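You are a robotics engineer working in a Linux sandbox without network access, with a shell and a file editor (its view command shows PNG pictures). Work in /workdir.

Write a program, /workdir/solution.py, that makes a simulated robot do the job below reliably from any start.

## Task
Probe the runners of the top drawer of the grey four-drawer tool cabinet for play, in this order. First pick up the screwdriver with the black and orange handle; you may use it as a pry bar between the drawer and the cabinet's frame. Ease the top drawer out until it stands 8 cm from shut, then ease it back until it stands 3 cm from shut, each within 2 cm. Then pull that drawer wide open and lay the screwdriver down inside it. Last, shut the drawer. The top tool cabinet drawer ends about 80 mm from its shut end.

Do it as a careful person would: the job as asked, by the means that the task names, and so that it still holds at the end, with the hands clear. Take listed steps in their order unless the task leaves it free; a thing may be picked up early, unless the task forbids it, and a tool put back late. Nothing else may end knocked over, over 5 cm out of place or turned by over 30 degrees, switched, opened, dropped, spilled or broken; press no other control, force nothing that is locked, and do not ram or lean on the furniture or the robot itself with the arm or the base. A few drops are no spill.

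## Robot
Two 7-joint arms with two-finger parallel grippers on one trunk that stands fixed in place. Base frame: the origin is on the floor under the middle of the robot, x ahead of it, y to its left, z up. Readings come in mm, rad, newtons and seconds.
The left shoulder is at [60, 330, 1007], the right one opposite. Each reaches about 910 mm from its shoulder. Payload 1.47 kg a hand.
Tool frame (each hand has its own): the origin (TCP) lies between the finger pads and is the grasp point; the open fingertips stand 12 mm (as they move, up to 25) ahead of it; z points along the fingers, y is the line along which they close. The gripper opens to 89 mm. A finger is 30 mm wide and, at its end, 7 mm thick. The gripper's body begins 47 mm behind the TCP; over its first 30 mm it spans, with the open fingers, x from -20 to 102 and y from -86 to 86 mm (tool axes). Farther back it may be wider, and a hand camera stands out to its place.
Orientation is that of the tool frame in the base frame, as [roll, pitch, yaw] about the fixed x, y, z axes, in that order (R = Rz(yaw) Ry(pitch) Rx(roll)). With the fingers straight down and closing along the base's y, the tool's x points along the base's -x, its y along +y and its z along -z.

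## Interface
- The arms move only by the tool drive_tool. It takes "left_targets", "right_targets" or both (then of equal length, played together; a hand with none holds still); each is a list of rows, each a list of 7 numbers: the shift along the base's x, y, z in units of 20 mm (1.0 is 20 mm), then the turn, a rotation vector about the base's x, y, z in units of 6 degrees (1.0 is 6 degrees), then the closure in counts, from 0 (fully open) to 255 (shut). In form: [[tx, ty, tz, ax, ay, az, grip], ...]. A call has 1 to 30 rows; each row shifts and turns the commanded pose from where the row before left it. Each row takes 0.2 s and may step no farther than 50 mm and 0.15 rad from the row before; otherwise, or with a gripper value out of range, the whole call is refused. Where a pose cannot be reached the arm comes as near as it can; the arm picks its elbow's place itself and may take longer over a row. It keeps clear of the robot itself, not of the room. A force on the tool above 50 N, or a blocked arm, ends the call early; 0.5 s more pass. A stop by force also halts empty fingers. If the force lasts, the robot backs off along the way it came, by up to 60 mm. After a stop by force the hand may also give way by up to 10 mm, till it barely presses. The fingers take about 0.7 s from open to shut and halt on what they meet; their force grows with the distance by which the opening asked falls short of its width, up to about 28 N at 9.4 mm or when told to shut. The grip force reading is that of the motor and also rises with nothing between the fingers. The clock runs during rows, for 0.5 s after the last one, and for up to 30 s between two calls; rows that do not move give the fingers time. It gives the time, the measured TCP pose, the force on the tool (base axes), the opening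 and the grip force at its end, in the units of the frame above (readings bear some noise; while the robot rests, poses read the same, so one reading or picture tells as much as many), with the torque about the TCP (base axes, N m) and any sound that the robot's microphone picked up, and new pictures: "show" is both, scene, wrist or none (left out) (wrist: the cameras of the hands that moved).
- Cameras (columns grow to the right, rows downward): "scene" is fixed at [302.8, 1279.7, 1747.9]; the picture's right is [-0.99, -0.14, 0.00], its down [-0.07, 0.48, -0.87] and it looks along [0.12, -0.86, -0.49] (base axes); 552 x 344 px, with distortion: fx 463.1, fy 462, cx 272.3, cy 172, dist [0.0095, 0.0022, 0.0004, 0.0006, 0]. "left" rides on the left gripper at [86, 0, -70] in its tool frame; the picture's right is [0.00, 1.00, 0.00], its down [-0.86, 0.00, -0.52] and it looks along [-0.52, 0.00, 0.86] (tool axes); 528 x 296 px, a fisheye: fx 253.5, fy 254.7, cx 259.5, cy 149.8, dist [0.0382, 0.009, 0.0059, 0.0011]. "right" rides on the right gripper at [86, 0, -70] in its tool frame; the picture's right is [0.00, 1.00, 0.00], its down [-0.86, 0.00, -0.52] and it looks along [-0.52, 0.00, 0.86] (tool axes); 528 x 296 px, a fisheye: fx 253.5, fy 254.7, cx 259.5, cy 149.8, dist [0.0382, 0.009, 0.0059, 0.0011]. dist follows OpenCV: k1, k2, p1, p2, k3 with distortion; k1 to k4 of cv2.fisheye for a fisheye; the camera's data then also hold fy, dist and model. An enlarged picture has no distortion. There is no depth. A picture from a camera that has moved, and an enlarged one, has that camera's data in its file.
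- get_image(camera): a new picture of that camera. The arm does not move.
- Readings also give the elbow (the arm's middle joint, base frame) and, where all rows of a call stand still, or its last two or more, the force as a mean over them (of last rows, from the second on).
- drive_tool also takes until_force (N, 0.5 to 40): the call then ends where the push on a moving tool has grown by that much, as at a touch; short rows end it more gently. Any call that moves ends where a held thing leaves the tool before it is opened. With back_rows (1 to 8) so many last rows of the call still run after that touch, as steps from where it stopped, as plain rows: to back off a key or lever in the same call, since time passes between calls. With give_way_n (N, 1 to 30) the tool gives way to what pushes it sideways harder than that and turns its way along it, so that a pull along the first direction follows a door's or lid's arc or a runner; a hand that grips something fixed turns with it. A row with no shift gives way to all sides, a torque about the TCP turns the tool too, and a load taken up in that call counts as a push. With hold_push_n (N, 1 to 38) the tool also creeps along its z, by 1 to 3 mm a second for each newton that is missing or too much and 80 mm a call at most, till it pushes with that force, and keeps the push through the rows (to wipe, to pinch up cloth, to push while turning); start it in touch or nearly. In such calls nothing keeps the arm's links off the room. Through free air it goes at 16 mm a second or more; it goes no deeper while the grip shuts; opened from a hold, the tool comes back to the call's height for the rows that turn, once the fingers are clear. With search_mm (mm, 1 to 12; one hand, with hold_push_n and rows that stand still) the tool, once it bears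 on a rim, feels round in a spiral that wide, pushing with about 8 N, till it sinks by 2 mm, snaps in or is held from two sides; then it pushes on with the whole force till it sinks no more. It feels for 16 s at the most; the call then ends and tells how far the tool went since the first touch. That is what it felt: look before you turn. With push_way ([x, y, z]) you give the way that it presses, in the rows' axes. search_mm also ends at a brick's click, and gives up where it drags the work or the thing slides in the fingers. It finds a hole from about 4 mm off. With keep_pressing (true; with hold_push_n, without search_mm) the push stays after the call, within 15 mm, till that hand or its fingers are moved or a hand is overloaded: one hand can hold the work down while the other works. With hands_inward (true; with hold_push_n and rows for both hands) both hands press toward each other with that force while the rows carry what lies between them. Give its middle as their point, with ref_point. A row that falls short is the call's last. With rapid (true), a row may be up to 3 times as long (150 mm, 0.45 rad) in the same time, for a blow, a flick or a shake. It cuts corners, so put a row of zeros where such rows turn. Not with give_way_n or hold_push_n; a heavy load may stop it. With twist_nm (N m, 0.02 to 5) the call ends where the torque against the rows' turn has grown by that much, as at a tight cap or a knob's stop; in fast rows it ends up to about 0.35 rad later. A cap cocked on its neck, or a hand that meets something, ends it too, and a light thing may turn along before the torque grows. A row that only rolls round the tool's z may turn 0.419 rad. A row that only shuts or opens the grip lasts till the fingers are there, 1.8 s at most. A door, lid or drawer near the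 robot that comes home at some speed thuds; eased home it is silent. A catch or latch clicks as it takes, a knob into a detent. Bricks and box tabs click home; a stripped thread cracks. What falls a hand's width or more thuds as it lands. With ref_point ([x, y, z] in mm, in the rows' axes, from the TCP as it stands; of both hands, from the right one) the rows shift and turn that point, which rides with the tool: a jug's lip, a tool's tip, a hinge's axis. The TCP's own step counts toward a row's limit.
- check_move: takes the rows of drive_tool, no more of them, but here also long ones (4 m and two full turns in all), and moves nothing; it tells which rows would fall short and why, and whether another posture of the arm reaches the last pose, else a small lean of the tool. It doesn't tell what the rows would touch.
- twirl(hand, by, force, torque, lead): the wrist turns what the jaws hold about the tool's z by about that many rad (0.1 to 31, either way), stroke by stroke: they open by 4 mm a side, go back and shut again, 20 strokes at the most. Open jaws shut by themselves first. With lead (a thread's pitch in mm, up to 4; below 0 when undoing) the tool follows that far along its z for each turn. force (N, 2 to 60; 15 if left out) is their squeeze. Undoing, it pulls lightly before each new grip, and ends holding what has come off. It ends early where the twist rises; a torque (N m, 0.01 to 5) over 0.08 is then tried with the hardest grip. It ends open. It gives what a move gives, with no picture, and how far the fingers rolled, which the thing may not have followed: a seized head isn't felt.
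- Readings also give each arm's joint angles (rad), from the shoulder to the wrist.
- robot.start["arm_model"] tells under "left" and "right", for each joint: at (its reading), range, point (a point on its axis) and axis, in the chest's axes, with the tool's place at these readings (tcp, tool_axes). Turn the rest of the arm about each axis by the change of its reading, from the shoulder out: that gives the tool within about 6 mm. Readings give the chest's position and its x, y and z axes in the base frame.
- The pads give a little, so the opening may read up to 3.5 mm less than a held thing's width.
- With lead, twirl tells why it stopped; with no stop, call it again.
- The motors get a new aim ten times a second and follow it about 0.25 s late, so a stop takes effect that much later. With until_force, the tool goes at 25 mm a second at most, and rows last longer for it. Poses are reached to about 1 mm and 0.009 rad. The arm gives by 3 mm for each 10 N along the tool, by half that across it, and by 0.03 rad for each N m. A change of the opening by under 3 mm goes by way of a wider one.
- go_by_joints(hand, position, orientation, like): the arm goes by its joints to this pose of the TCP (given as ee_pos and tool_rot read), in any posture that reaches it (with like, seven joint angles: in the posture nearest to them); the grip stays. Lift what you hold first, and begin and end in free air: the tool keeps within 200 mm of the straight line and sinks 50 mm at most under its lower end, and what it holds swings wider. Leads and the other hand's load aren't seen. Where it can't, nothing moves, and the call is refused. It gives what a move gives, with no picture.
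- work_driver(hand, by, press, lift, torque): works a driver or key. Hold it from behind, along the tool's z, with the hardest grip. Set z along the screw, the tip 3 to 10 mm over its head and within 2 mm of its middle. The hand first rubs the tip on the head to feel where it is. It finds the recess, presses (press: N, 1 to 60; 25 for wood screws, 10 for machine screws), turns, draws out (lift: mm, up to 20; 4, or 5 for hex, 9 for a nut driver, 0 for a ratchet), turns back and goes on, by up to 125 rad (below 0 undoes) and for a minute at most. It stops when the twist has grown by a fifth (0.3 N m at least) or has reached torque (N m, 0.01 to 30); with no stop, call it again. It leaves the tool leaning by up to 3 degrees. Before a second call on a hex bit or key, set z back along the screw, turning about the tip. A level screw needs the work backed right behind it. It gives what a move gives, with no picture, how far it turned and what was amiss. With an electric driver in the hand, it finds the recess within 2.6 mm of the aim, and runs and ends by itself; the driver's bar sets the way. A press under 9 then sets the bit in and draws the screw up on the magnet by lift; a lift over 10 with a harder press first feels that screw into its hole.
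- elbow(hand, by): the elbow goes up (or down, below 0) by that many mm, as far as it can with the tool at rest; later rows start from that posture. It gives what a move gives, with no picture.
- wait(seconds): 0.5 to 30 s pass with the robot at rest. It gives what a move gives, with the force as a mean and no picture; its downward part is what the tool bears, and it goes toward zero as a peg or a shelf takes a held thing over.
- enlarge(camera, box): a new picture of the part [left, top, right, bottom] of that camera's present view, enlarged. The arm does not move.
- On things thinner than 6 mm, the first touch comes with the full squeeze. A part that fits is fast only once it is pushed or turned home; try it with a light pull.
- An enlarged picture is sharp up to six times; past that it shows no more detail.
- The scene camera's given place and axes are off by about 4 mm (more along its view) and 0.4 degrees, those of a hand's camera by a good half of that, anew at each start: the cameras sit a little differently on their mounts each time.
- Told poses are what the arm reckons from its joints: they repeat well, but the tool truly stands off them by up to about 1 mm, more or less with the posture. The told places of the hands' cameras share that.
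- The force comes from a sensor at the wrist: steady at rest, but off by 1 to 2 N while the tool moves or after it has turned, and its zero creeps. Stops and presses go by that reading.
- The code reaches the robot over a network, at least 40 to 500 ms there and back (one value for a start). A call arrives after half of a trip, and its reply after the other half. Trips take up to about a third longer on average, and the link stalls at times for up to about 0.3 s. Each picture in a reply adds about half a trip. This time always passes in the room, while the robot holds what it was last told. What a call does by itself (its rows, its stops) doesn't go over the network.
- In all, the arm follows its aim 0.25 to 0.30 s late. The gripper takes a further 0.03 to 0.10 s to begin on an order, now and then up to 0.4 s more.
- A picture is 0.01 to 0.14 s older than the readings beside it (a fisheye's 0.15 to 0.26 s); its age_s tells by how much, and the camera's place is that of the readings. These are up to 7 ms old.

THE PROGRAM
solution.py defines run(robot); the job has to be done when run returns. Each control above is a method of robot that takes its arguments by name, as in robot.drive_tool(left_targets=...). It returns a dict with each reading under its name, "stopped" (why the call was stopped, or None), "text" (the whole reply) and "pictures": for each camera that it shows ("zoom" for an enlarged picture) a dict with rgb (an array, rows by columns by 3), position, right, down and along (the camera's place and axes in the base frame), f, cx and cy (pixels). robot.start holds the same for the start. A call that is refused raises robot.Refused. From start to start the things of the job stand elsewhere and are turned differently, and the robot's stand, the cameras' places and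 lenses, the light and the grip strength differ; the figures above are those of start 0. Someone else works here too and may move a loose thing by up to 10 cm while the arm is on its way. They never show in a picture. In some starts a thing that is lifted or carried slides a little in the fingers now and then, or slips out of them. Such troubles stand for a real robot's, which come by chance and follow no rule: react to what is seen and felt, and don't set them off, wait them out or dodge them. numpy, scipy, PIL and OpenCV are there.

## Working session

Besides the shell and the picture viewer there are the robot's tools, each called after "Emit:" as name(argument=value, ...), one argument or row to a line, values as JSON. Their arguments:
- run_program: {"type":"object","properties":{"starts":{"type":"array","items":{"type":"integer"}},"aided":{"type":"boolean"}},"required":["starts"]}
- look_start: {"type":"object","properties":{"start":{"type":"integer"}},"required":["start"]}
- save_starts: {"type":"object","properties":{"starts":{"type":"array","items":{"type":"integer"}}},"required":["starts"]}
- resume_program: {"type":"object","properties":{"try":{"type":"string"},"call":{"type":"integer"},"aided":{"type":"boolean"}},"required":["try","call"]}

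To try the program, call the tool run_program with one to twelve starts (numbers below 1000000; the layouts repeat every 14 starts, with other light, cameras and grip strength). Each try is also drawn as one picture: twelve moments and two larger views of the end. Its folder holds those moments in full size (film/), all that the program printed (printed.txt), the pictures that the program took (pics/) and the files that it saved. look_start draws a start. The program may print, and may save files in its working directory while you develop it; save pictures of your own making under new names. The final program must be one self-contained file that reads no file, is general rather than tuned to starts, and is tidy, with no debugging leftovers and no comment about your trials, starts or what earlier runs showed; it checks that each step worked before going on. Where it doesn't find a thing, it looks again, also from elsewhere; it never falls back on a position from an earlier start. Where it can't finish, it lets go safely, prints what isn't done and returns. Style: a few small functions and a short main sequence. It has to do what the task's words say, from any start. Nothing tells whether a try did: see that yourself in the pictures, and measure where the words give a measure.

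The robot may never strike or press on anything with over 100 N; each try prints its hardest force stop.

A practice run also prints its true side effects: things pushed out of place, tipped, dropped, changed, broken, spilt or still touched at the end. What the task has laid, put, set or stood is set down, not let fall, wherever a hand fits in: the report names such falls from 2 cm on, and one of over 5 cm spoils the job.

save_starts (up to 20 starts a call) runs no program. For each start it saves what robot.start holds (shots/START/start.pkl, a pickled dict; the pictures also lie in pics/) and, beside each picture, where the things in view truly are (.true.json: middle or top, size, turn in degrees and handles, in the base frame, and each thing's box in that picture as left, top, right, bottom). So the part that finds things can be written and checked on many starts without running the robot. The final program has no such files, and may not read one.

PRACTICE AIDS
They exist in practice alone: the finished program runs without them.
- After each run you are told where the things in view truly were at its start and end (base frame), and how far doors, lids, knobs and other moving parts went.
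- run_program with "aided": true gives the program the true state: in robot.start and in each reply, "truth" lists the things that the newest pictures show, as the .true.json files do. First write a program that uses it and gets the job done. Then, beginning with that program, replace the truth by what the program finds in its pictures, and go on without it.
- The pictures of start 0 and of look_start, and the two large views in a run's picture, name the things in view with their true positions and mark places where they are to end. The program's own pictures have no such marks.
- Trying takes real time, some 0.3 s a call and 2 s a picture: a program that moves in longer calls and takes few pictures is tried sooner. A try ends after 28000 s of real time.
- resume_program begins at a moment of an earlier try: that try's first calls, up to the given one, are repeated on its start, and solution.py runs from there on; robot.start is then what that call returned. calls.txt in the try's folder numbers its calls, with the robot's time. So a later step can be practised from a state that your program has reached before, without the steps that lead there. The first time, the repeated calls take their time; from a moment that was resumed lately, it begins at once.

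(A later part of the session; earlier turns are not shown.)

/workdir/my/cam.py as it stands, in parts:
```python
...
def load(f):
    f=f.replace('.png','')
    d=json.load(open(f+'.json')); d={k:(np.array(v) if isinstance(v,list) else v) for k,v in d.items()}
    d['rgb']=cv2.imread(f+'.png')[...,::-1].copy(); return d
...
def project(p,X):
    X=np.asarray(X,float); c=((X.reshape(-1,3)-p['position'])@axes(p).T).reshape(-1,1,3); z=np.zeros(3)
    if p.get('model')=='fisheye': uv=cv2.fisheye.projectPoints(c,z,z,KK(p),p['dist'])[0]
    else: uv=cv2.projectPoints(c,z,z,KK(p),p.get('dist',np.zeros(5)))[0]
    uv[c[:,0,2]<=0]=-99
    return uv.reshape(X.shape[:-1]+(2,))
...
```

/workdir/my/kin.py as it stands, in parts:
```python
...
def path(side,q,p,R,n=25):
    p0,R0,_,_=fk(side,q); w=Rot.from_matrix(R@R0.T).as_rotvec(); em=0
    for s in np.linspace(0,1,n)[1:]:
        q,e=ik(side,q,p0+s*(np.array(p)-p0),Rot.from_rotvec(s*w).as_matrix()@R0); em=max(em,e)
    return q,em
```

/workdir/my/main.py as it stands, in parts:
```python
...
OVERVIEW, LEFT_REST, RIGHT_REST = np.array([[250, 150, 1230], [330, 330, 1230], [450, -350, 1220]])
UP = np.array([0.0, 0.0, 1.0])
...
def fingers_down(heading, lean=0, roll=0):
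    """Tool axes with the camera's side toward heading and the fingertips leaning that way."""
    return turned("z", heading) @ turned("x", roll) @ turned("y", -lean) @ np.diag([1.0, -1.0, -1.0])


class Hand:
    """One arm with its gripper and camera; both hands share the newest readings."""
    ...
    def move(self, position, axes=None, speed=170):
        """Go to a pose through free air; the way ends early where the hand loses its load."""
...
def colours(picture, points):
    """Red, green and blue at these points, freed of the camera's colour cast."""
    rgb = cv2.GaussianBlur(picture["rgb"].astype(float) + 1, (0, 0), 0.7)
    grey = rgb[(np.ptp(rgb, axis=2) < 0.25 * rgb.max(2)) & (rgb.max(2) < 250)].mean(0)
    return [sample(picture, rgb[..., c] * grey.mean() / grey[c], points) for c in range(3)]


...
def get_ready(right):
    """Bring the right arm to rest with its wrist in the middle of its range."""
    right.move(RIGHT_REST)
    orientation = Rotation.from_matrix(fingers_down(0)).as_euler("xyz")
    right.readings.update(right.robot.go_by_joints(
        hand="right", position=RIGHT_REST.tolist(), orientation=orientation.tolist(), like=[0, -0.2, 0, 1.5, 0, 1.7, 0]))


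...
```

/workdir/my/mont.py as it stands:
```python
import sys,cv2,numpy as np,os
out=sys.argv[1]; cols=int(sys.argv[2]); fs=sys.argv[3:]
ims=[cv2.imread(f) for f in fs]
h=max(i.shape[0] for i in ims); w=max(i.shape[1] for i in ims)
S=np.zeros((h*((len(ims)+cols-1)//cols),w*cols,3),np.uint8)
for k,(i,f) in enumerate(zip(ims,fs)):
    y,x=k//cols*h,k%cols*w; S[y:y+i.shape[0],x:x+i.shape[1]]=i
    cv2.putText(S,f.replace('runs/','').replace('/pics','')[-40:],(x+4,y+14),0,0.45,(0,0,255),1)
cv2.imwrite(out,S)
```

```bash
cd /workdir && for s in 13 27 41; do tail -8 runs/013_start$s/log.txt | cut -c1-420; echo; done; tail -12 runs/013_start19/log.txt | cut -c1-420
```

```text
62 lay_in_drawer/look L TRUE tool [706.0, -75.0, 1056.0] yaw 178.0 tilt 1 cz 1056.0 TRUE drawer 351.1
63 lay_in_drawer/move L t=133.2 p=[330.7, 331.1, 1229.3] F=[0.1, 3.4, -2.0] w=68.1/33.7 q=[1.31, -0.8, -0.56, 1.71, -0.46, 2.09, -2.48]
   = plan_laying (array([369.8, 320.9, 812.5]), array([ 20.,   0., -30.]))
64 lay_in_drawer/move R t=138.0 p=[426.7, 252.4, 1054.2] F=[0.0, -0.3, -1.4] w=68.1/33.7 q=[0.87, 0.49, 0.35, 1.3, -0.64, 1.1, 1.1] [right hand out of reach, approached as far as the arm can: row 19 (row 19: the arm would meet the other arm; short by 17.0 mm and 0.017 rad)]
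65 let_go R t=144.9 p=[426.1, 252.0, 908.1] F=[0.3, 0.0, -0.7] w=68.1/33.7 q=[0.88, 0.59, 0.27, 1.55, -0.77, 0.79, 1.3]
66 let_go R t=149.9 p=[427.4, 252.7, 818.0] F=[-0.5, -0.1, 1.0] w=68.1/33.7 q=[0.92, 0.73, 0.2, 1.57, -0.87, 0.65, 1.43] STOP touch
67 let_go/grip R t=151.2 p=[426.3, 253.0, 818.1] F=[-0.4, -0.3, 0.3] w=68.1/50.7 q=[0.92, 0.73, 0.2, 1.57, -0.87, 0.65, 1.43]
68 let_go R t=152.6 p=[425.9, 252.1, 917.8] F=[-0.3, 0.0, 0.3] w=68.1/50.7 q=[0.89, 0.58, 0.27, 1.54, -0.74, 0.81, 1.27]

62 lay_in_drawer/look L TRUE tool [705.0, -77.0, 1055.0] yaw 177.0 tilt 1 cz 1055.0 TRUE drawer 351.8
63 lay_in_drawer/move L t=114.9 p=[329.4, 329.8, 1230.1] F=[-1.4, 0.7, 0.7] w=68.2/33.6 q=[1.13, -0.72, -0.52, 1.72, -0.38, 2.04, -2.6]
   = plan_laying (array([369.1, 315. , 813. ]), array([ 20.,   0., -30.]))
64 lay_in_drawer/move R t=119.7 p=[419.6, 255.6, 1056.3] F=[-0.5, 0.3, -1.5] w=68.2/31.8 q=[0.89, 0.49, 0.34, 1.3, -0.63, 1.1, 1.09] [right hand out of reach, approached as far as the arm can: row 19 (row 19: the arm would meet the other arm; short by 7.0 mm and 0.0 rad)]
65 let_go R t=126.3 p=[419.6, 255.1, 908.4] F=[0.1, 0.6, -0.9] w=68.2/31.8 q=[0.9, 0.58, 0.26, 1.55, -0.77, 0.79, 1.3]
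66 let_go R t=131.0 p=[419.4, 255.7, 822.8] F=[-0.7, -0.7, -0.8] w=68.2/31.8 q=[0.94, 0.71, 0.19, 1.58, -0.86, 0.65, 1.42] STOP touch
67 let_go/grip R t=132.0 p=[419.6, 255.7, 822.8] F=[-0.1, -0.4, 0.0] w=68.2/51.1 q=[0.94, 0.71, 0.19, 1.58, -0.87, 0.64, 1.43]
68 let_go R t=133.4 p=[419.3, 255.5, 923.1] F=[0.1, -0.2, 0.1] w=68.2/51.1 q=[0.91, 0.56, 0.26, 1.54, -0.74, 0.81, 1.27]

62 lay_in_drawer/look L TRUE tool [706.0, -78.0, 1056.0] yaw 177.0 tilt 1 cz 1056.0 TRUE drawer 351.5
63 lay_in_drawer/move L t=120.7 p=[330.8, 330.0, 1228.9] F=[0.3, -0.9, -0.5] w=67.6/33.6 q=[1.42, -0.84, -0.57, 1.7, -0.5, 2.13, -2.41]
   = plan_laying (array([370.1, 314.5, 813.8]), array([ 20.,   0., -30.]))
64 lay_in_drawer/move R t=125.4 p=[420.3, 255.7, 1056.9] F=[0.2, -0.3, -1.1] w=67.6/33.6 q=[0.88, 0.49, 0.36, 1.29, -0.64, 1.11, 1.1] [right hand out of reach, approached as far as the arm can: row 19 (row 19: the arm would meet the other arm; short by 9.0 mm and 0.0 rad)]
65 let_go R t=132.1 p=[420.3, 255.5, 909.0] F=[0.1, 0.0, -0.4] w=67.6/33.6 q=[0.89, 0.59, 0.28, 1.54, -0.78, 0.8, 1.3]
66 let_go R t=136.8 p=[419.7, 256.0, 818.1] F=[0.2, 0.4, 0.0] w=67.6/33.2 q=[0.93, 0.72, 0.2, 1.57, -0.89, 0.65, 1.45] STOP touch
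67 let_go/grip R t=137.9 p=[420.8, 255.7, 818.1] F=[0.1, -0.2, -0.3] w=67.6/50.4 q=[0.93, 0.72, 0.2, 1.57, -0.89, 0.65, 1.44]
68 let_go R t=139.3 p=[420.9, 255.5, 918.9] F=[0.1, 0.1, -0.5] w=67.6/50.4 q=[0.9, 0.57, 0.27, 1.54, -0.76, 0.81, 1.28]

18 pick_up/try_grasp R t=29.0 p=[695.7, -75.7, 994.3] F=[-0.1, -0.2, 0.2] w=88.7/60.0 q=[0.29, 0.61, 0.21, 1.2, -0.31, 1.16, 0.78] STOP touch
19 pick_up/try_grasp R t=29.9 p=[695.4, -75.6, 998.8] F=[0.2, -0.1, 0.0] w=88.7/60.0 q=[0.29, 0.6, 0.21, 1.19, -0.31, 1.17, 0.77]
20 pick_up/try_grasp/look R TRUE tool [698.0, -75.0, 985.0] yaw -13.0 tilt 0 cz 985.0 TRUE drawer 0.0
   = see_in_place True
21 try_grasp/close_on/grip R t=31.3 p=[695.2, -75.7, 999.6] F=[0.0, -0.1, 0.0] w=88.7/33.6 q=[0.29, 0.6, 0.21, 1.19, -0.31, 1.17, 0.77]
22 pick_up/try_grasp/move R t=33.3 p=[676.5, -70.5, 1081.7] F=[0.3, 0.1, -1.0] w=88.7/33.6 q=[0.33, 0.58, 0.21, 0.99, -0.29, 1.39, 0.75]
23 pick_up/move R t=34.6 p=[664.7, -37.1, 1082.7] F=[0.4, 0.2, -1.1] w=88.7/33.6 q=[0.4, 0.61, 0.21, 0.94, -0.31, 1.43, 0.8]
24 slide_drawer/take_pull/grip L t=35.6 p=[249.6, 149.8, 1230.2] F=[0.0, -0.3, -0.1] w=68.0/33.6 q=[-1.51, -1.23, 0.37, 1.59, 0.77, 2.63, 2.46]
25 slide_drawer/take_pull/move L t=39.6 p=[391.1, 123.9, 1123.5] F=[-1.3, -0.1, 0.3] w=68.0/33.6 q=[-3.06, -2.02, -0.97, 2.64, 2.39, 2.77, 2.24] [left hand out of reach, approached as far as the arm can: row 14 (row 14: joint 1, 2 at its end (1 is at the shoulder); short by 6.0 mm and 0.052 rad)]
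26 let_go R t=44.1 p=[665.0, -36.9, 999.6] F=[-0.2, 0.0, 0.4] w=68.0/33.6 q=[0.36, 0.56, 0.21, 1.26, -0.31, 1.16, 0.85] STOP touch
27 let_go/grip R t=45.1 p=[665.0, -36.9, 999.5] F=[0.2, -0.2, 0.2] w=68.0/51.7 q=[0.36, 0.56, 0.21, 1.26, -0.31, 1.16, 0.85]
28 let_go R t=46.4 p=[664.6, -36.9, 1098.1] F=[0.5, -0.3, -0.7] w=68.0/51.1 q=[0.41, 0.64, 0.2, 0.84, -0.3, 1.49, 0.79]
```

```bash
cd /workdir && for s in 42; do echo == $s; grep  "plan_\|see_\|STOP\|R TRUE\|close_on\|reach" runs/013_start$s/log.txt | sed 's/ q=\[[^]]*\]//;s/ TRUE drawer.*//' | cut -c1-170 | head -60; done;  for s in 28; do echo == $s; grep  "plan_\|see_\|STOP\|R TRUE\|close_on.* R \|reach" runs/013_start$s/log.txt | sed 's/ q=\[[^]]*\]//;s/ TRUE drawer.*//' | cut -c1-170; done; ls runs/013_start42/pics/*right.png | head -20
```

```text
== 42
   = see_cabinet (array([477. , 200.9, 940. ]), -0.5999999999999999, 0.7800283126834803)
10 find_screwdriver/look_for_screwdriver/look R TRUE tool [827.0, -66.0, 985.0] yaw -164.0 tilt 0 cz 985.0
   = see_screwdriver None
12 find_screwdriver/look_for_screwdriver/look R TRUE tool [827.0, -66.0, 985.0] yaw -164.0 tilt 0 cz 985.0
   = see_screwdriver (array([826.3, -64.4, 984. ]), -165.2)
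   = plan_grasp (array([819.6, -66.2, 993.8]), array([ 14.8,   0. , -35. ]))
15 aim_at_screwdriver/look_for_screwdriver/look R TRUE tool [827.0, -66.0, 985.0] yaw -164.0 tilt 0 cz 985.0
   = see_screwdriver (array([826. , -66.2, 984. ]), -164.5)
18 pick_up/try_grasp R t=33.1 p=[818.9, -68.1, 996.1] F=[0.2, 0.0, 1.1] w=88.8/60.0 STOP touch
20 pick_up/try_grasp/look R TRUE tool [911.0, -47.0, 985.0] yaw -165.0 tilt 0 cz 985.0
   = see_in_place True
21 try_grasp/close_on/grip R t=36.5 p=[818.7, -68.5, 1000.5] F=[-0.1, -0.6, 0.1] w=88.8/6.0
25 find_screwdriver/look_for_screwdriver/look R TRUE tool [911.0, -47.0, 985.0] yaw -166.0 tilt 0 cz 985.0
   = see_screwdriver None
27 find_screwdriver/look_for_screwdriver/look R TRUE tool [911.0, -47.0, 985.0] yaw -166.0 tilt 0 cz 985.0
   = see_screwdriver None
29 find_screwdriver/look_for_screwdriver/look R TRUE tool [911.0, -47.0, 985.0] yaw -166.0 tilt 0 cz 985.0
   = see_screwdriver None
31 find_screwdriver/look_for_screwdriver/look R TRUE tool [911.0, -47.0, 985.0] yaw -166.0 tilt 0 cz 985.0
   = see_screwdriver (array([910.1, -46.8, 984. ]), -166.9)
   = plan_grasp None
33 find_screwdriver/look_for_screwdriver/look R TRUE tool [911.0, -47.0, 985.0] yaw -166.0 tilt 0 cz 985.0
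   = see_screwdriver (array([910.2, -46.6, 984. ]), -166.7)
   = plan_grasp None
35 find_screwdriver/look_for_screwdriver/look R TRUE tool [911.0, -47.0, 985.0] yaw -166.0 tilt 0 cz 985.0
   = see_screwdriver (array([910.2, -46.7, 984. ]), -166.6)
   = plan_grasp (array([817.9, -68.6, 993.8]), array([ 13.4,   0. , -35. ]))
38 aim_at_screwdriver/look_for_screwdriver/look R TRUE tool [911.0, -47.0, 985.0] yaw -166.0 tilt 0 cz 985.0
   = see_screwdriver None
40 find_screwdriver/look_for_screwdriver/look R TRUE tool [911.0, -47.0, 985.0] yaw -166.0 tilt 0 cz 985.0
   = see_screwdriver None
42 find_screwdriver/look_for_screwdriver/look R TRUE tool [911.0, -47.0, 985.0] yaw -166.0 tilt 0 cz 985.0
   = see_screwdriver None
44 find_screwdriver/look_for_screwdriver/look R TRUE tool [911.0, -47.0, 985.0] yaw -166.0 tilt 0 cz 985.0
   = see_screwdriver None
46 find_screwdriver/look_for_screwdriver/look R TRUE tool [911.0, -47.0, 985.0] yaw -166.0 tilt 0 cz 985.0
   = see_screwdriver (array([910.7, -46.2, 984. ]), -166.8)
   = plan_grasp (array([818.3, -67.9, 993.8]), array([ 13.2,   0. , -35. ]))
49 aim_at_screwdriver/look_for_screwdriver/look R TRUE tool [911.0, -47.0, 985.0] yaw -166.0 tilt 0 cz 985.0
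   = see_screwdriver None
51 find_screwdriver/look_for_screwdriver/look R TRUE tool [911.0, -47.0, 985.0] yaw -166.0 tilt 0 cz 985.0
   = see_screwdriver None
53 find_screwdriver/look_for_screwdriver/look R TRUE tool [911.0, -47.0, 985.0] yaw -166.0 tilt 0 cz 985.0
   = see_screwdriver None
55 find_screwdriver/look_for_screwdriver/look R TRUE tool [911.0, -47.0, 985.0] yaw -166.0 tilt 0 cz 985.0
   = see_screwdriver None
57 find_screwdriver/look_for_screwdriver/look R TRUE tool [911.0, -47.0, 985.0] yaw -166.0 tilt 0 cz 985.0
   = see_screwdriver (array([909.5, -46.6, 984. ]), -166.6)
   = plan_grasp (array([817.2, -68.6, 993.8]), array([ 13.4,   0. , -35. ]))
60 aim_at_screwdriver/look_for_screwdriver/look R TRUE tool [911.0, -47.0, 985.0] yaw -166.0 tilt 0 cz 985.0
   = see_screwdriver None
62 find_screwdriver/look_for_screwdriver/look R TRUE tool [911.0, -47.0, 985.0] yaw -166.0 tilt 0 cz 985.0
   = see_screwdriver None
64 find_screwdriver/look_for_screwdriver/look R TRUE tool [911.0, -47.0, 985.0] yaw -166.0 tilt 0 cz 985.0
   = see_screwdriver None
66 find_screwdriver/look_for_screwdriver/look R TRUE tool [911.0, -47.0, 985.0] yaw -166.0 tilt 0 cz 985.0
   = see_screwdriver None
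68 find_screwdriver/look_for_screwdriver/look R TRUE tool [911.0, -47.0, 985.0] yaw -166.0 tilt 0 cz 985.0
   = see_screwdriver (array([910.6, -46.3, 984. ]), -166.9)
   = plan_grasp (array([818.2, -67.8, 993.8]), array([ 13.1,   0. , -35. ]))
== 28
   = see_cabinet (array([474. , 203.4, 937. ]), -0.3999999999999999, 0.7240036880669406)
10 find_screwdriver/look_for_screwdriver/look R TRUE tool [827.0, -66.0, 985.0] yaw -164.0 tilt 0 cz 985.0
   = see_screwdriver None
12 find_screwdriver/look_for_screwdriver/look R TRUE tool [827.0, -66.0, 985.0] yaw -164.0 tilt 0 cz 985.0
   = see_screwdriver (array([834. , -73.2, 981. ]), 8.9)
   = plan_grasp (array([827.2, -74.2, 990.8]), array([  8.9,   0. , -35. ]))
15 aim_at_screwdriver/look_for_screwdriver/look R TRUE tool [827.0, -66.0, 985.0] yaw -164.0 tilt 0 cz 985.0
   = see_screwdriver (array([829.3, -72.7, 981. ]), 11.7)
18 pick_up/try_grasp R t=36.9 p=[823.5, -73.6, 997.3] F=[0.0, -0.2, 0.5] w=88.9/60.1 STOP touch
20 pick_up/try_grasp/look R TRUE tool [890.0, -71.0, 985.0] yaw -163.0 tilt 0 cz 985.0
   = see_in_place False
23 find_screwdriver/look_for_screwdriver/look R TRUE tool [890.0, -71.0, 985.0] yaw -163.0 tilt 0 cz 985.0
   = see_screwdriver (array([896.9, -79.8, 981. ]), 12.6)
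   = plan_grasp (array([889.1, -83.8, 989.2]), array([ 12.6,  15. , -45. ]))
26 aim_at_screwdriver/look_for_screwdriver/look R TRUE tool [890.0, -71.0, 985.0] yaw -163.0 tilt 0 cz 985.0
   = see_screwdriver (array([894.6, -74.5, 981. ]), 13.8)
29 pick_up/try_grasp R t=56.3 p=[886.4, -78.1, 1005.2] F=[0.1, 0.0, 2.1] w=88.9/60.1 STOP touch
33 find_screwdriver/look_for_screwdriver/look R TRUE tool [890.0, -71.0, 985.0] yaw -163.0 tilt 0 cz 985.0
   = see_screwdriver (array([894.3, -75.4, 981. ]), 13.8)
   = plan_grasp (array([886.4, -78.9, 989.4]), array([ 13.8,  10. , -45. ]))
36 aim_at_screwdriver/look_for_screwdriver/look R TRUE tool [890.0, -71.0, 985.0] yaw -163.0 tilt 0 cz 985.0
   = see_screwdriver (array([894.6, -75.4, 981. ]), 13.2)
39 pick_up/try_grasp R t=74.5 p=[887.0, -78.2, 1002.7] F=[0.1, 0.8, 1.1] w=88.9/60.1 STOP touch
41 pick_up/try_grasp/look R TRUE tool [890.0, -71.0, 985.0] yaw -163.0 tilt 0 cz 985.0
   = see_in_place True
42 try_grasp/close_on/grip R t=78.1 p=[887.3, -78.6, 1007.3] F=[-0.4, -0.3, 0.2] w=88.9/32.0
48 slide_drawer/take_pull L t=97.0 p=[490.3, 115.3, 926.4] F=[-1.3, -0.3, 0.8] w=68.0/32.0 STOP touch
   = see_opening 77.0
   = see_opening 29.0
   = see_opening 352.0
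   = plan_laying (array([355.2, 345.3, 819.3]), array([ 49.9,  10. , -45. ]))
87 lay_in_drawer/set_down R t=194.5 p=[355.0, 344.8, 820.4] F=[0.9, 0.7, 1.5] w=68.0/32.0 STOP touch
91 find_screwdriver/look_for_screwdriver/look R TRUE tool [355.0, 350.0, 798.0] yaw -129.0 tilt 4 cz 802.0
   = see_screwdriver None
   = see_screwdriver (array([355.9, 349.7, 793. ]), -129.6)
   = see_opening 0.0
runs/013_start42/pics/000_right.png
runs/013_start42/pics/012_right.png
runs/013_start42/pics/015_right.png
runs/013_start42/pics/019_right.png
runs/013_start42/pics/025_right.png
runs/013_start42/pics/032_right.png
runs/013_start42/pics/034_right.png
runs/013_start42/pics/037_right.png
runs/013_start42/pics/039_right.png
runs/013_start42/pics/041_right.png
runs/013_start42/pics/044_right.png
runs/013_start42/pics/048_right.png
runs/013_start42/pics/050_right.png
runs/013_start42/pics/053_right.png
runs/013_start42/pics/055_right.png
runs/013_start42/pics/058_right.png
runs/013_start42/pics/061_right.png
runs/013_start42/pics/064_right.png
runs/013_start42/pics/067_right.png
runs/013_start42/pics/069_right.png
```

```bash
cd /workdir && P=runs/013_start42/pics; Q=$(ls runs/013_start28/pics/*right.png | sed -n '3,7p;11,12p'); python3 my/mont.py my/m.png 3 $P/025_right.png $P/032_right.png $P/034_right.png $P/037_right.png $P/048_right.png $Q; python3 - <<'E'
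import pickle,os
for i in sorted(map(int,os.listdir('/workdir/shots'))):
    d=pickle.load(open(f'/workdir/shots/{i}/start.pkl','rb'))
    print(i,[round(v) for v in d['left_ee_pos']],[round(v,1) for v in d['left_joint angles']],[round(v) for v in d['right_ee_pos']],[round(v,1) for v in d['right_joint angles']],d['chest position'][2])
E
```

```text
0 [288, 265, 1269] [1.3, -0.7, -0.4, 1.6, -0.3, 2.2, -2.3] [425, -495, 1212] [-0.9, -0.2, 0.4, 1.5, 0.1, 1.8, 2.7] 1006.8
1 [344, 188, 1212] [1.3, -0.5, -0.5, 1.7, -0.3, 1.9, -2.4] [386, -562, 1157] [-0.9, -0.2, 0.2, 1.7, 0.0, 1.6, 2.5] 1006.9
2 [302, 250, 1202] [1.0, -0.7, -0.3, 1.9, -0.2, 1.9, -2.5] [409, -526, 1157] [-1.1, -0.3, 0.5, 1.7, 0.1, 1.6, 2.5] 1006.9
3 [343, 311, 1216] [1.2, -0.7, -0.6, 1.8, -0.4, 2.0, -2.5] [320, -27, 1224] [0.8, -0.1, 0.1, 1.4, 0.0, 1.8, -2.3] 1007.1
4 [324, 220, 1199] [1.2, -0.6, -0.4, 1.8, -0.3, 1.9, -2.4] [390, -28, 1197] [0.5, -0.0, 0.3, 1.4, 0.0, 1.8, -2.4] 1006.7
5 [307, 244, 1269] [1.3, -0.6, -0.5, 1.6, -0.3, 2.1, -2.4] [391, 11, 1158] [0.7, 0.0, 0.1, 1.4, -0.0, 1.7, -2.3] 1007.1
6 [318, 228, 1183] [1.0, -0.6, -0.4, 1.9, -0.2, 1.8, -2.5] [302, -107, 1259] [0.7, -0.3, 0.0, 1.5, 0.0, 2.0, -2.4] 1007.2
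7 [301, 250, 1213] [1.3, -0.8, -0.5, 1.8, -0.3, 2.0, -2.3] [428, -487, 1156] [-0.7, -0.2, 0.2, 1.7, 0.1, 1.6, 2.7] 1007.1
8 [307, 243, 1183] [0.9, -0.7, -0.3, 2.0, -0.2, 1.8, -2.5] [404, -535, 1156] [-0.9, -0.2, 0.3, 1.7, 0.1, 1.6, 2.5] 1007.1
9 [359, 156, 1186] [1.1, -0.4, -0.4, 1.8, -0.2, 1.8, -2.4] [474, -638, 1157] [-0.5, 0.2, -0.2, 1.2, 0.0, 1.7, 2.5] 1007.1
10 [336, 201, 1179] [1.2, -0.6, -0.4, 1.9, -0.2, 1.8, -2.4] [470, -643, 1157] [-0.4, 0.2, -0.3, 1.2, 0.1, 1.7, 2.4] 1007.0
11 [350, 175, 1216] [1.2, -0.5, -0.5, 1.7, -0.2, 1.9, -2.4] [476, -635, 1189] [-0.6, 0.3, -0.1, 1.1, 0.0, 1.8, 2.5] 1007.1
12 [331, 209, 1243] [0.9, -0.4, -0.3, 1.6, -0.1, 1.9, -2.6] [468, -646, 1180] [-0.6, 0.2, -0.1, 1.1, 0.0, 1.8, 2.5] 1007.1
13 [313, 236, 1218] [1.1, -0.6, -0.4, 1.8, -0.2, 1.9, -2.5] [406, -532, 1157] [-1.1, -0.3, 0.5, 1.7, 0.1, 1.6, 2.5] 1006.9
14 [277, 277, 1188] [1.1, -0.9, -0.4, 2.0, -0.3, 2.0, -2.4] [425, -495, 1156] [-1.4, -0.3, 0.8, 1.7, 0.2, 1.7, 2.5] 1007.0
15 [353, 169, 1195] [1.0, -0.4, -0.4, 1.8, -0.1, 1.8, -2.5] [386, -562, 1156] [-0.7, -0.2, 0.0, 1.7, 0.0, 1.6, 2.5] 1006.9
16 [302, 250, 1209] [1.0, -0.7, -0.3, 1.9, -0.2, 1.9, -2.5] [409, -526, 1227] [-0.6, -0.1, 0.1, 1.4, 0.0, 1.9, 2.6] 1007.0
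17 [281, 272, 1207] [1.6, -0.9, -0.5, 1.9, -0.4, 2.1, -2.1] [319, -30, 1241] [0.8, -0.1, 0.1, 1.4, 0.0, 1.9, -2.3] 1007.0
18 [296, 255, 1200] [1.1, -0.7, -0.4, 1.9, -0.3, 1.9, -2.4] [407, -530, 1157] [-0.7, -0.2, 0.1, 1.7, 0.0, 1.6, 2.6] 1006.9
19 [347, 362, 1197] [-1.9, -1.1, 0.6, 1.8, 0.7, 2.2, 2.1] [426, -494, 1178] [-1.3, -0.3, 0.7, 1.6, 0.2, 1.7, 2.6] 1007.0
20 [354, 164, 1224] [1.3, -0.4, -0.5, 1.6, -0.2, 1.9, -2.4] [315, -59, 1255] [0.7, -0.2, 0.1, 1.4, 0.0, 1.9, -2.3] 1006.9
21 [284, 269, 1218] [1.0, -0.7, -0.3, 1.9, -0.2, 2.0, -2.5] [391, -17, 1156] [0.7, -0.0, 0.1, 1.5, 0.0, 1.6, -2.4] 1007.0
22 [305, 246, 1257] [1.0, -0.6, -0.3, 1.6, -0.2, 2.0, -2.5] [404, -535, 1188] [-0.6, -0.2, 0.1, 1.6, 0.0, 1.7, 2.6] 1007.1
23 [334, 205, 1197] [0.9, -0.5, -0.3, 1.8, -0.2, 1.8, -2.5] [474, -638, 1157] [-0.6, 0.2, 0.0, 1.2, -0.0, 1.7, 2.5] 1007.1
24 [359, 156, 1260] [0.8, -0.2, -0.2, 1.4, -0.1, 2.0, -2.6] [471, -642, 1157] [-0.7, 0.2, 0.1, 1.2, -0.0, 1.7, 2.5] 1007.0
25 [333, 206, 1280] [1.1, -0.4, -0.4, 1.4, -0.2, 2.1, -2.5] [309, -83, 1270] [0.7, -0.2, 0.1, 1.3, 0.0, 2.0, -2.4] 1007.0
26 [346, 182, 1237] [1.4, -0.5, -0.5, 1.6, -0.2, 1.9, -2.4] [468, -645, 1158] [-0.1, 0.3, -0.7, 1.2, 0.2, 1.7, 2.4] 1006.9
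27 [301, 252, 1203] [0.9, -0.7, -0.3, 1.9, -0.2, 1.9, -2.5] [406, -532, 1157] [-0.9, -0.2, 0.3, 1.7, 0.1, 1.6, 2.5] 1007.1
28 [305, 246, 1177] [1.1, -0.7, -0.4, 2.0, -0.3, 1.9, -2.4] [425, -494, 1158] [-1.1, -0.3, 0.5, 1.7, 0.1, 1.6, 2.6] 1007.1
29 [318, 228, 1205] [0.9, -0.6, -0.3, 1.8, -0.2, 1.9, -2.6] [386, -562, 1157] [-0.8, -0.2, 0.1, 1.7, 0.0, 1.6, 2.5] 1006.9
30 [324, 220, 1267] [1.1, -0.5, -0.4, 1.5, -0.2, 2.0, -2.5] [409, -526, 1227] [-0.7, -0.1, 0.1, 1.4, 0.0, 1.9, 2.6] 1007.0
31 [354, 298, 1190] [1.2, -0.7, -0.6, 1.8, -0.4, 1.9, -2.5] [321, -13, 1253] [0.8, -0.0, 0.1, 1.2, 0.0, 1.9, -2.3] 1007.0
32 [329, 212, 1236] [1.3, -0.5, -0.5, 1.7, -0.3, 2.0, -2.4] [407, -530, 1207] [-0.7, -0.2, 0.2, 1.5, 0.0, 1.8, 2.6] 1006.9
33 [298, 254, 1230] [1.3, -0.7, -0.4, 1.8, -0.3, 2.0, -2.3] [426, -494, 1157] [-0.7, -0.2, 0.2, 1.7, 0.0, 1.6, 2.7] 1007.1
34 [353, 170, 1215] [1.1, -0.4, -0.4, 1.7, -0.1, 1.8, -2.5] [365, -141, 1246] [1.1, -0.3, -0.4, 1.4, -0.1, 1.9, -2.5] 1007.1
45 [354, 424, 1202] [-0.8, -0.5, 0.3, 1.8, 0.2, 1.8, 2.6] [436, -469, 1156] [-1.0, -0.3, 0.5, 1.7, 0.1, 1.6, 2.7] 1007.1
46 [322, 223, 1191] [0.9, -0.6, -0.3, 1.9, -0.2, 1.8, -2.5] [407, -530, 1249] [0.5, -0.1, -0.9, 1.3, -0.1, 1.9, 2.7] 1006.9
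47 [269, 285, 1227] [1.0, -0.8, -0.3, 1.8, -0.3, 2.1, -2.5] [426, -494, 1157] [-1.1, -0.3, 0.6, 1.7, 0.1, 1.6, 2.6] 1007.1
48 [352, 171, 1215] [0.9, -0.4, -0.3, 1.7, -0.1, 1.8, -2.5] [385, -564, 1157] [-0.8, -0.2, 0.1, 1.7, 0.0, 1.6, 2.5] 1006.9
59 [287, 266, 1286] [1.3, -0.6, -0.4, 1.5, -0.3, 2.2, -2.4] [320, -26, 1214] [0.8, -0.1, 0.1, 1.5, 0.0, 1.8, -2.3] 1007.0
60 [320, 226, 1250] [1.2, -0.6, -0.4, 1.6, -0.3, 2.0, -2.4] [380, -95, 1226] [0.6, -0.1, 0.0, 1.4, 0.0, 1.8, -2.5] 1006.9
61 [308, 241, 1209] [1.2, -0.7, -0.4, 1.8, -0.3, 1.9, -2.4] [328, -450, 1251] [-1.2, -0.5, 0.4, 1.6, 0.2, 2.0, 2.4] 1006.9
62 [353, 170, 1218] [1.4, -0.5, -0.6, 1.6, -0.3, 1.9, -2.3] [383, -84, 1201] [0.6, -0.1, 0.0, 1.5, 0.0, 1.8, -2.5] 1007.0
73 [313, 341, 1262] [-1.1, -0.7, 0.5, 1.6, 0.3, 2.1, 2.6] [335, -432, 1212] [1.6, -1.1, -0.6, 1.7, -0.8, 2.4, -2.4] 1007.1
74 [318, 230, 1194] [0.8, -0.6, -0.2, 1.9, -0.1, 1.8, -2.6] [407, -530, 1199] [-0.9, -0.2, 0.3, 1.5, 0.1, 1.8, 2.6] 1007.1
75 [314, 340, 1195] [1.4, -1.0, -0.5, 1.9, -0.5, 2.1, -2.4] [328, -450, 1223] [1.7, -1.2, -0.5, 1.6, -0.8, 2.5, -2.4] 1006.9
76 [337, 201, 1186] [1.0, -0.5, -0.4, 1.9, -0.2, 1.8, -2.5] [385, -564, 1157] [-0.7, -0.2, 0.1, 1.7, 0.0, 1.6, 2.5] 1007.1
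87 [316, 337, 1193] [1.4, -1.0, -0.5, 1.9, -0.5, 2.1, -2.4] [320, -15, 1255] [0.8, -0.0, 0.1, 1.2, 0.0, 2.0, -2.3] 1006.8
88 [336, 200, 1244] [0.8, -0.4, -0.2, 1.6, -0.1, 1.9, -2.6] [407, -530, 1247] [-0.7, -0.1, 0.1, 1.3, 0.0, 1.9, 2.6] 1007.1
89 [256, 193, 1273] [1.0, -0.5, -0.2, 1.6, -0.1, 2.1, -2.4] [426, -494, 1200] [-1.1, -0.2, 0.6, 1.5, 0.1, 1.8, 2.6] 1007.1
90 [332, 207, 1180] [1.0, -0.6, -0.4, 1.9, -0.2, 1.8, -2.5] [384, -565, 1157] [-0.7, -0.2, 0.1, 1.7, 0.0, 1.6, 2.5] 1006.9
101 [297, 354, 1218] [-1.0, -0.8, 0.4, 1.8, 0.3, 2.0, 2.5] [435, -469, 1196] [-1.3, -0.3, 0.8, 1.6, 0.2, 1.8, 2.6] 1007.1
102 [325, 218, 1225] [0.9, -0.5, -0.3, 1.7, -0.2, 1.9, -2.5] [407, -530, 1186] [-0.8, -0.2, 0.2, 1.6, 0.0, 1.7, 2.6] 1007.2
104 [333, 205, 1185] [1.2, -0.6, -0.5, 1.9, -0.3, 1.8, -2.4] [368, -132, 1234] [1.0, -0.2, -0.4, 1.5, -0.1, 1.9, -2.5] 1007.0
```

View /workdir/my/m.png

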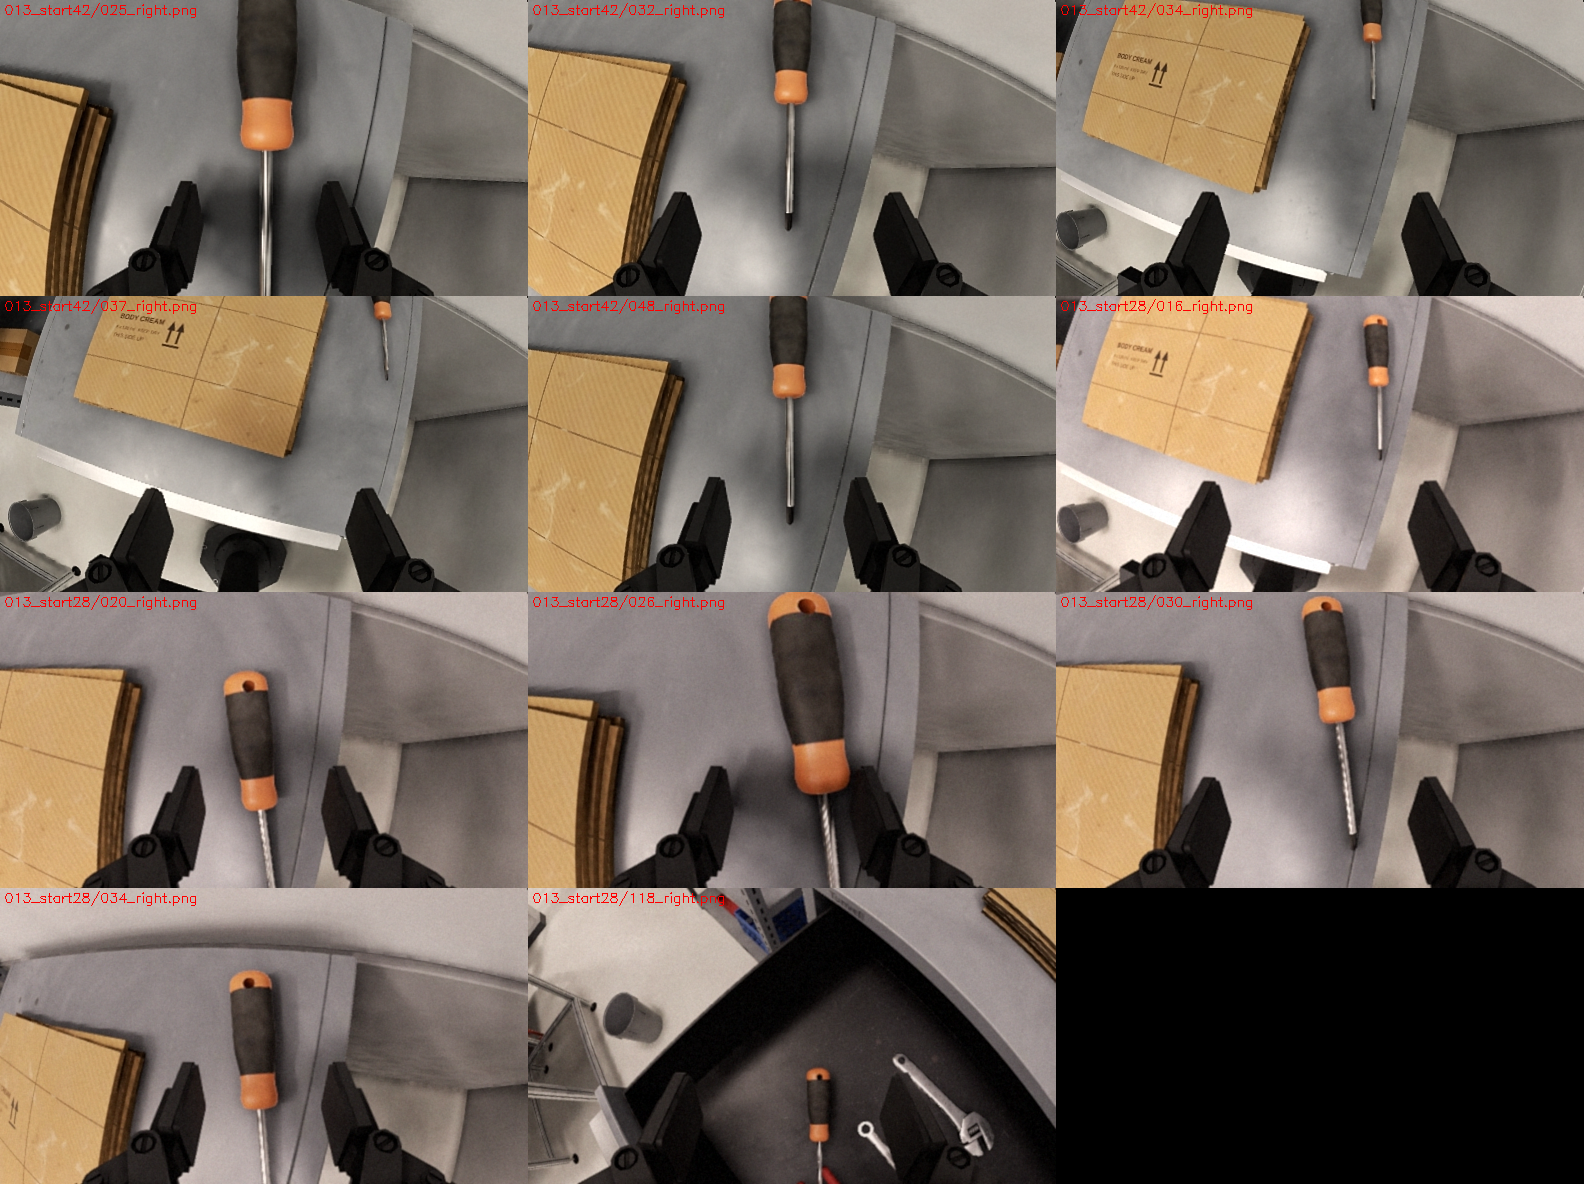

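```bash
cd /workdir && cat > my/data.py <<'E'
import sys,glob,re; sys.path.insert(0,'/workdir/my')
from cam import *
def right_looks(pattern='runs/0*'):
    for d in sorted(glob.glob(pattern)):
        try: L=open(d+'/log.txt').read().split('\n')
        except: continue
        F=sorted(glob.glob(d+'/pics/*right.png'))[1:]
        looks=[l for l in L if re.search(r'look R',l)]
        if len(F)!=len(looks): continue
        for f,l in list(zip(F,looks))[:12]:
            m=re.search(r'TRUE tool (\[.*?\]) yaw (\S+) tilt \S+ cz',l)
            if not m or 'try_grasp/look ' in l: continue
            h=np.array(eval(m.group(1))); yaw=float(m.group(2))
            if abs(h[2]-985)>4 and abs(h[2]-798)>4: continue
            b=np.array([np.cos(np.radians(yaw)),np.sin(np.radians(yaw)),0])
            yield f,h+4*b,b
E
cat > my/t5.py <<'E'
from data import *; from main import *
T=[]
for f,c,b in right_looks():
    p=load(f); uv=project(p,np.array([c-55*b,c+55*b]))
    if (uv<0).any() or (uv>[528,296]).any(): continue
    s,t=np.arange(-70,110.),np.arange(-28,28.)
    pts=c+s[None,:,None]*b+t[:,None,None]*np.cross(UP,b)
    r,g,bl=colours(p,pts); o=(r-1.6*g+.6*bl)/(r+40)*(g-bl>.15*(r-bl))
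    m=o>max(.04,.45*ndimage.uniform_filter(o,9).max())
    im=np.dstack([r,g,bl]).clip(0,255).astype(np.uint8); im[m^ndimage.binary_erosion(m)]=(0,255,0)
    T.append(im)
print(len(T)); T+= [T[0]*0]*(-len(T)%8)
cv2.imwrite('my/m.png',np.vstack([np.hstack(T[i:i+8]) for i in range(0,len(T),8)])[...,::-1])
E
PYTHONPATH=my python3 my/t5.py; python3 - <<'E'
import sys; sys.path.insert(0,'/workdir/my')
from cam import *
import glob
ims=[]
for r in('013_start25','013_start3'):
    F=sorted(glob.glob(f'/workdir/runs/{r}/pics/*_left.png'))
    for f in(F[1],F[3]):
        p=load(f); im=cv2.resize(p['rgb'],None,fx=1.5,fy=1.5,interpolation=cv2.INTER_CUBIC)
        for x in range(200,801,200):
            for y in range(400,1201,200):
                u=project(p,np.array([x,y,0.]))*1.5; cv2.circle(im,tuple(u.astype(int).tolist()),2,(0,255,0),-1)
                if y in(600,1000): cv2.putText(im,f'{x},{y}',tuple(u.astype(int).tolist()),0,.35,(0,255,0))
        ims.append(im)
cv2.imwrite('/workdir/my/m2.png',np.vstack([np.hstack(ims[:2]),np.hstack(ims[2:])])[...,::-1])
E
```

```text
Traceback (most recent call last):
  File "/workdir/my/t5.py", line 1, in <module>
    from data import *; from main import *
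    ^^^^^^^^^^^^^^^^^^
  File "/workdir/my/data.py", line 2, in <module>
    from cam import *
  File "/workdir/my/cam.py", line 1, in <module>
    import json,cv2,numpy as np
ModuleNotFoundError: No module named 'cv2'
```

View /workdir/my/m.png

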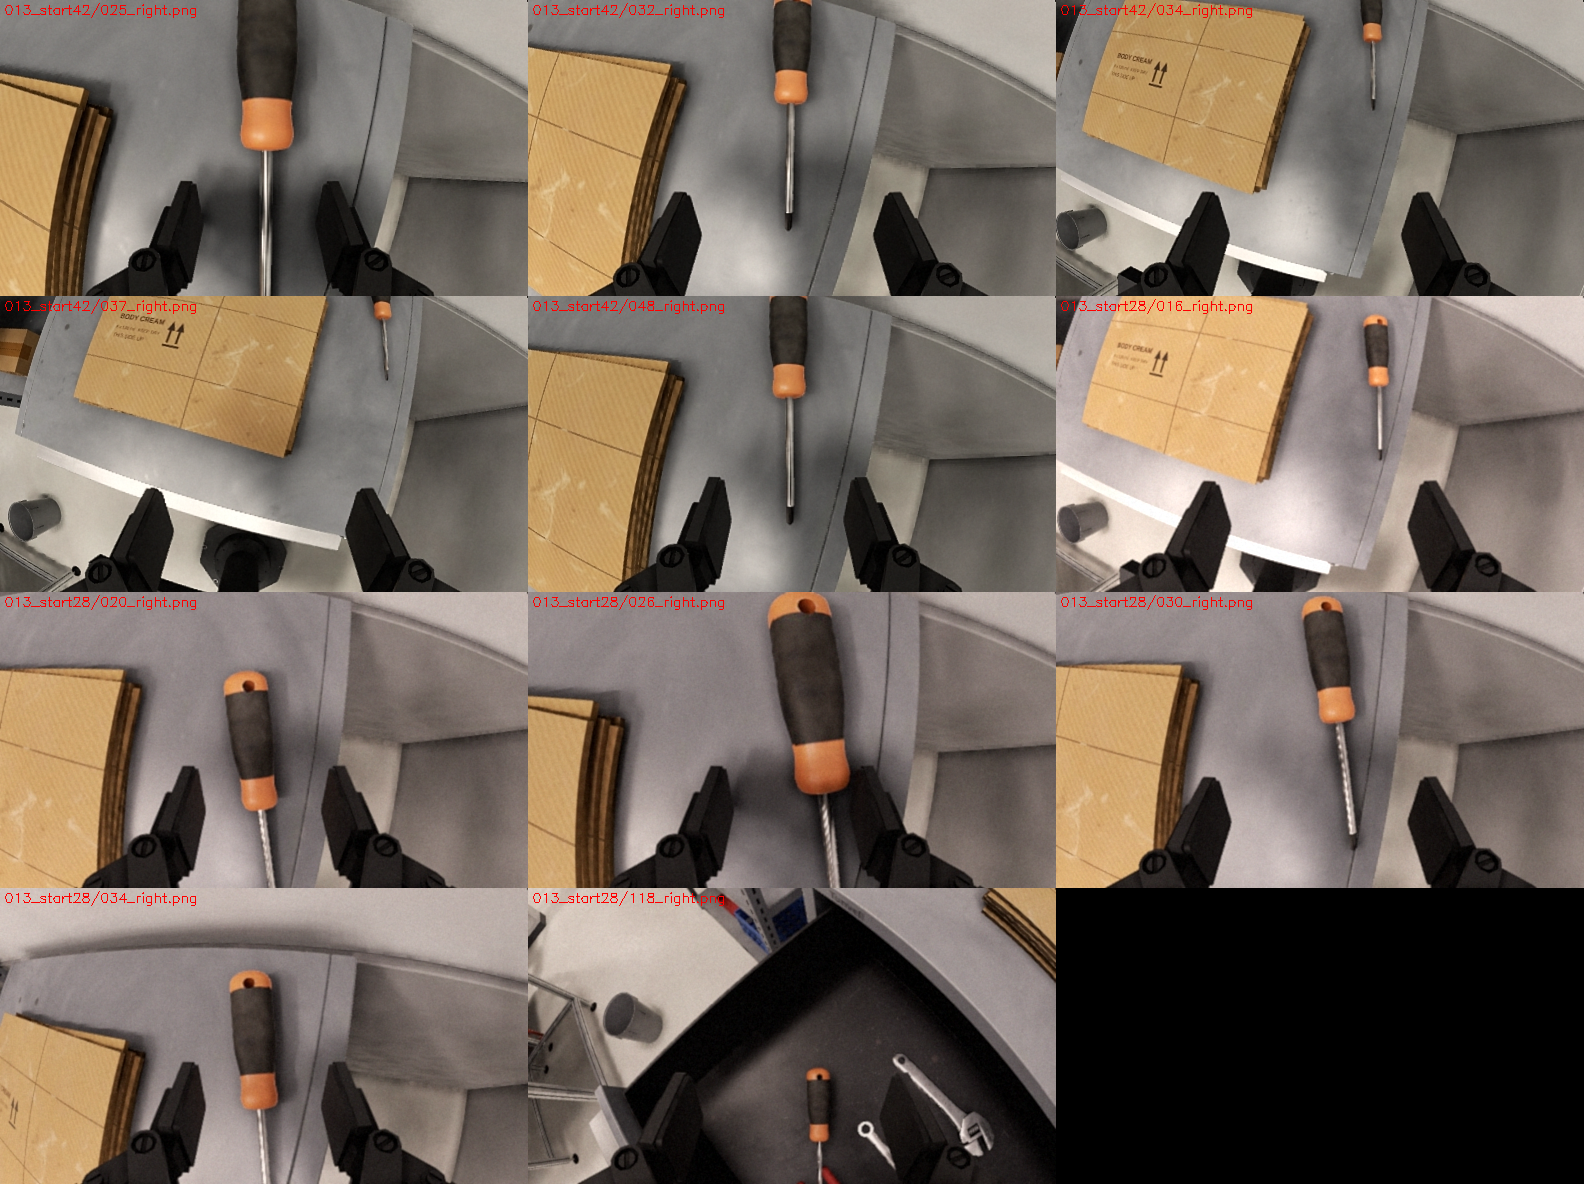

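View /workdir/my/m2.png

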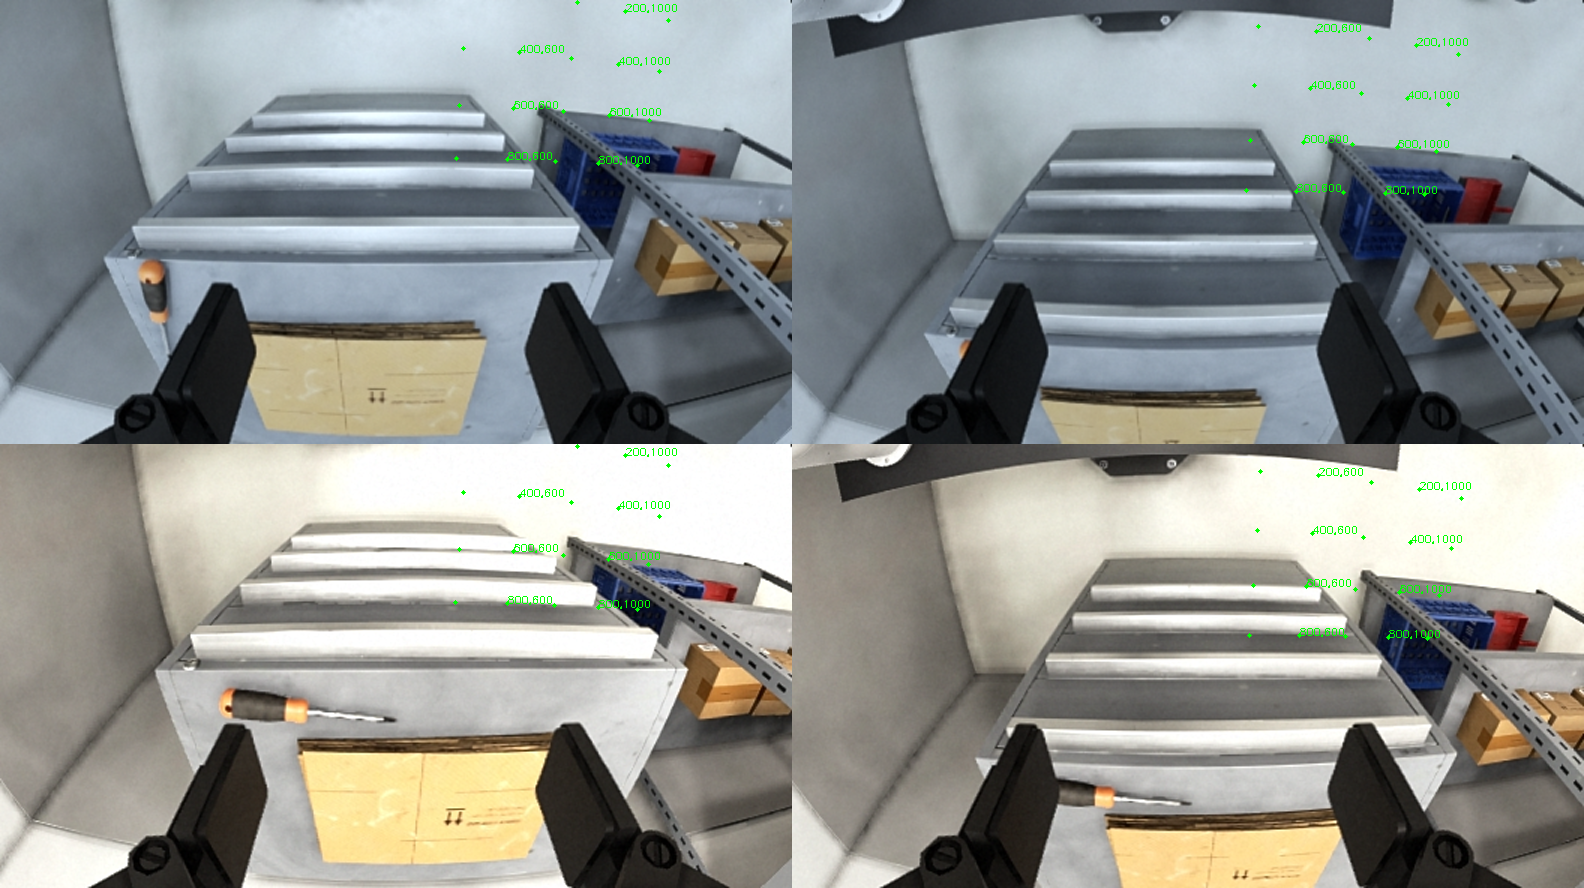

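```bash
cd /workdir && python3 my/t5.py; cat my/main.py > solution.py; cat >> solution.py <<'E'

def run(robot):
    readings = dict(robot.start)
    left, right = Hand(robot, "left", readings), Hand(robot, "right", readings)
    def show(t): print(t, readings['clock'], np.round(readings['left_joint angles'], 1), np.round(readings['left_elbow']), np.round(readings['right_joint angles'], 1), [v for k, v in readings.items() if 'reach' in k])
    try:
        get_ready(right); show('right')
        orientation = Rotation.from_matrix(fingers_down(180)).as_euler("xyz")
        readings.update(robot.go_by_joints(hand="left", position=[350, 220, 1230], orientation=orientation.tolist(), like=[1.2, -0.5, -0.4, 1.7, -0.2, 1.9, -2.4])); show('left')
        left.move(OVERVIEW, fingers_down(180)); show('over')
        left.move(np.array([280, 620, 1230]), fingers_down(230)); show('park')
        left.move(np.array([260, 115, 1092]), np.array([[0, 0, 1], [1, 0, 0], [0, 1, 0]])); show('level')
    except Exception as e:
        print(repr(e)); show('fail')
E
```

```text
76
```

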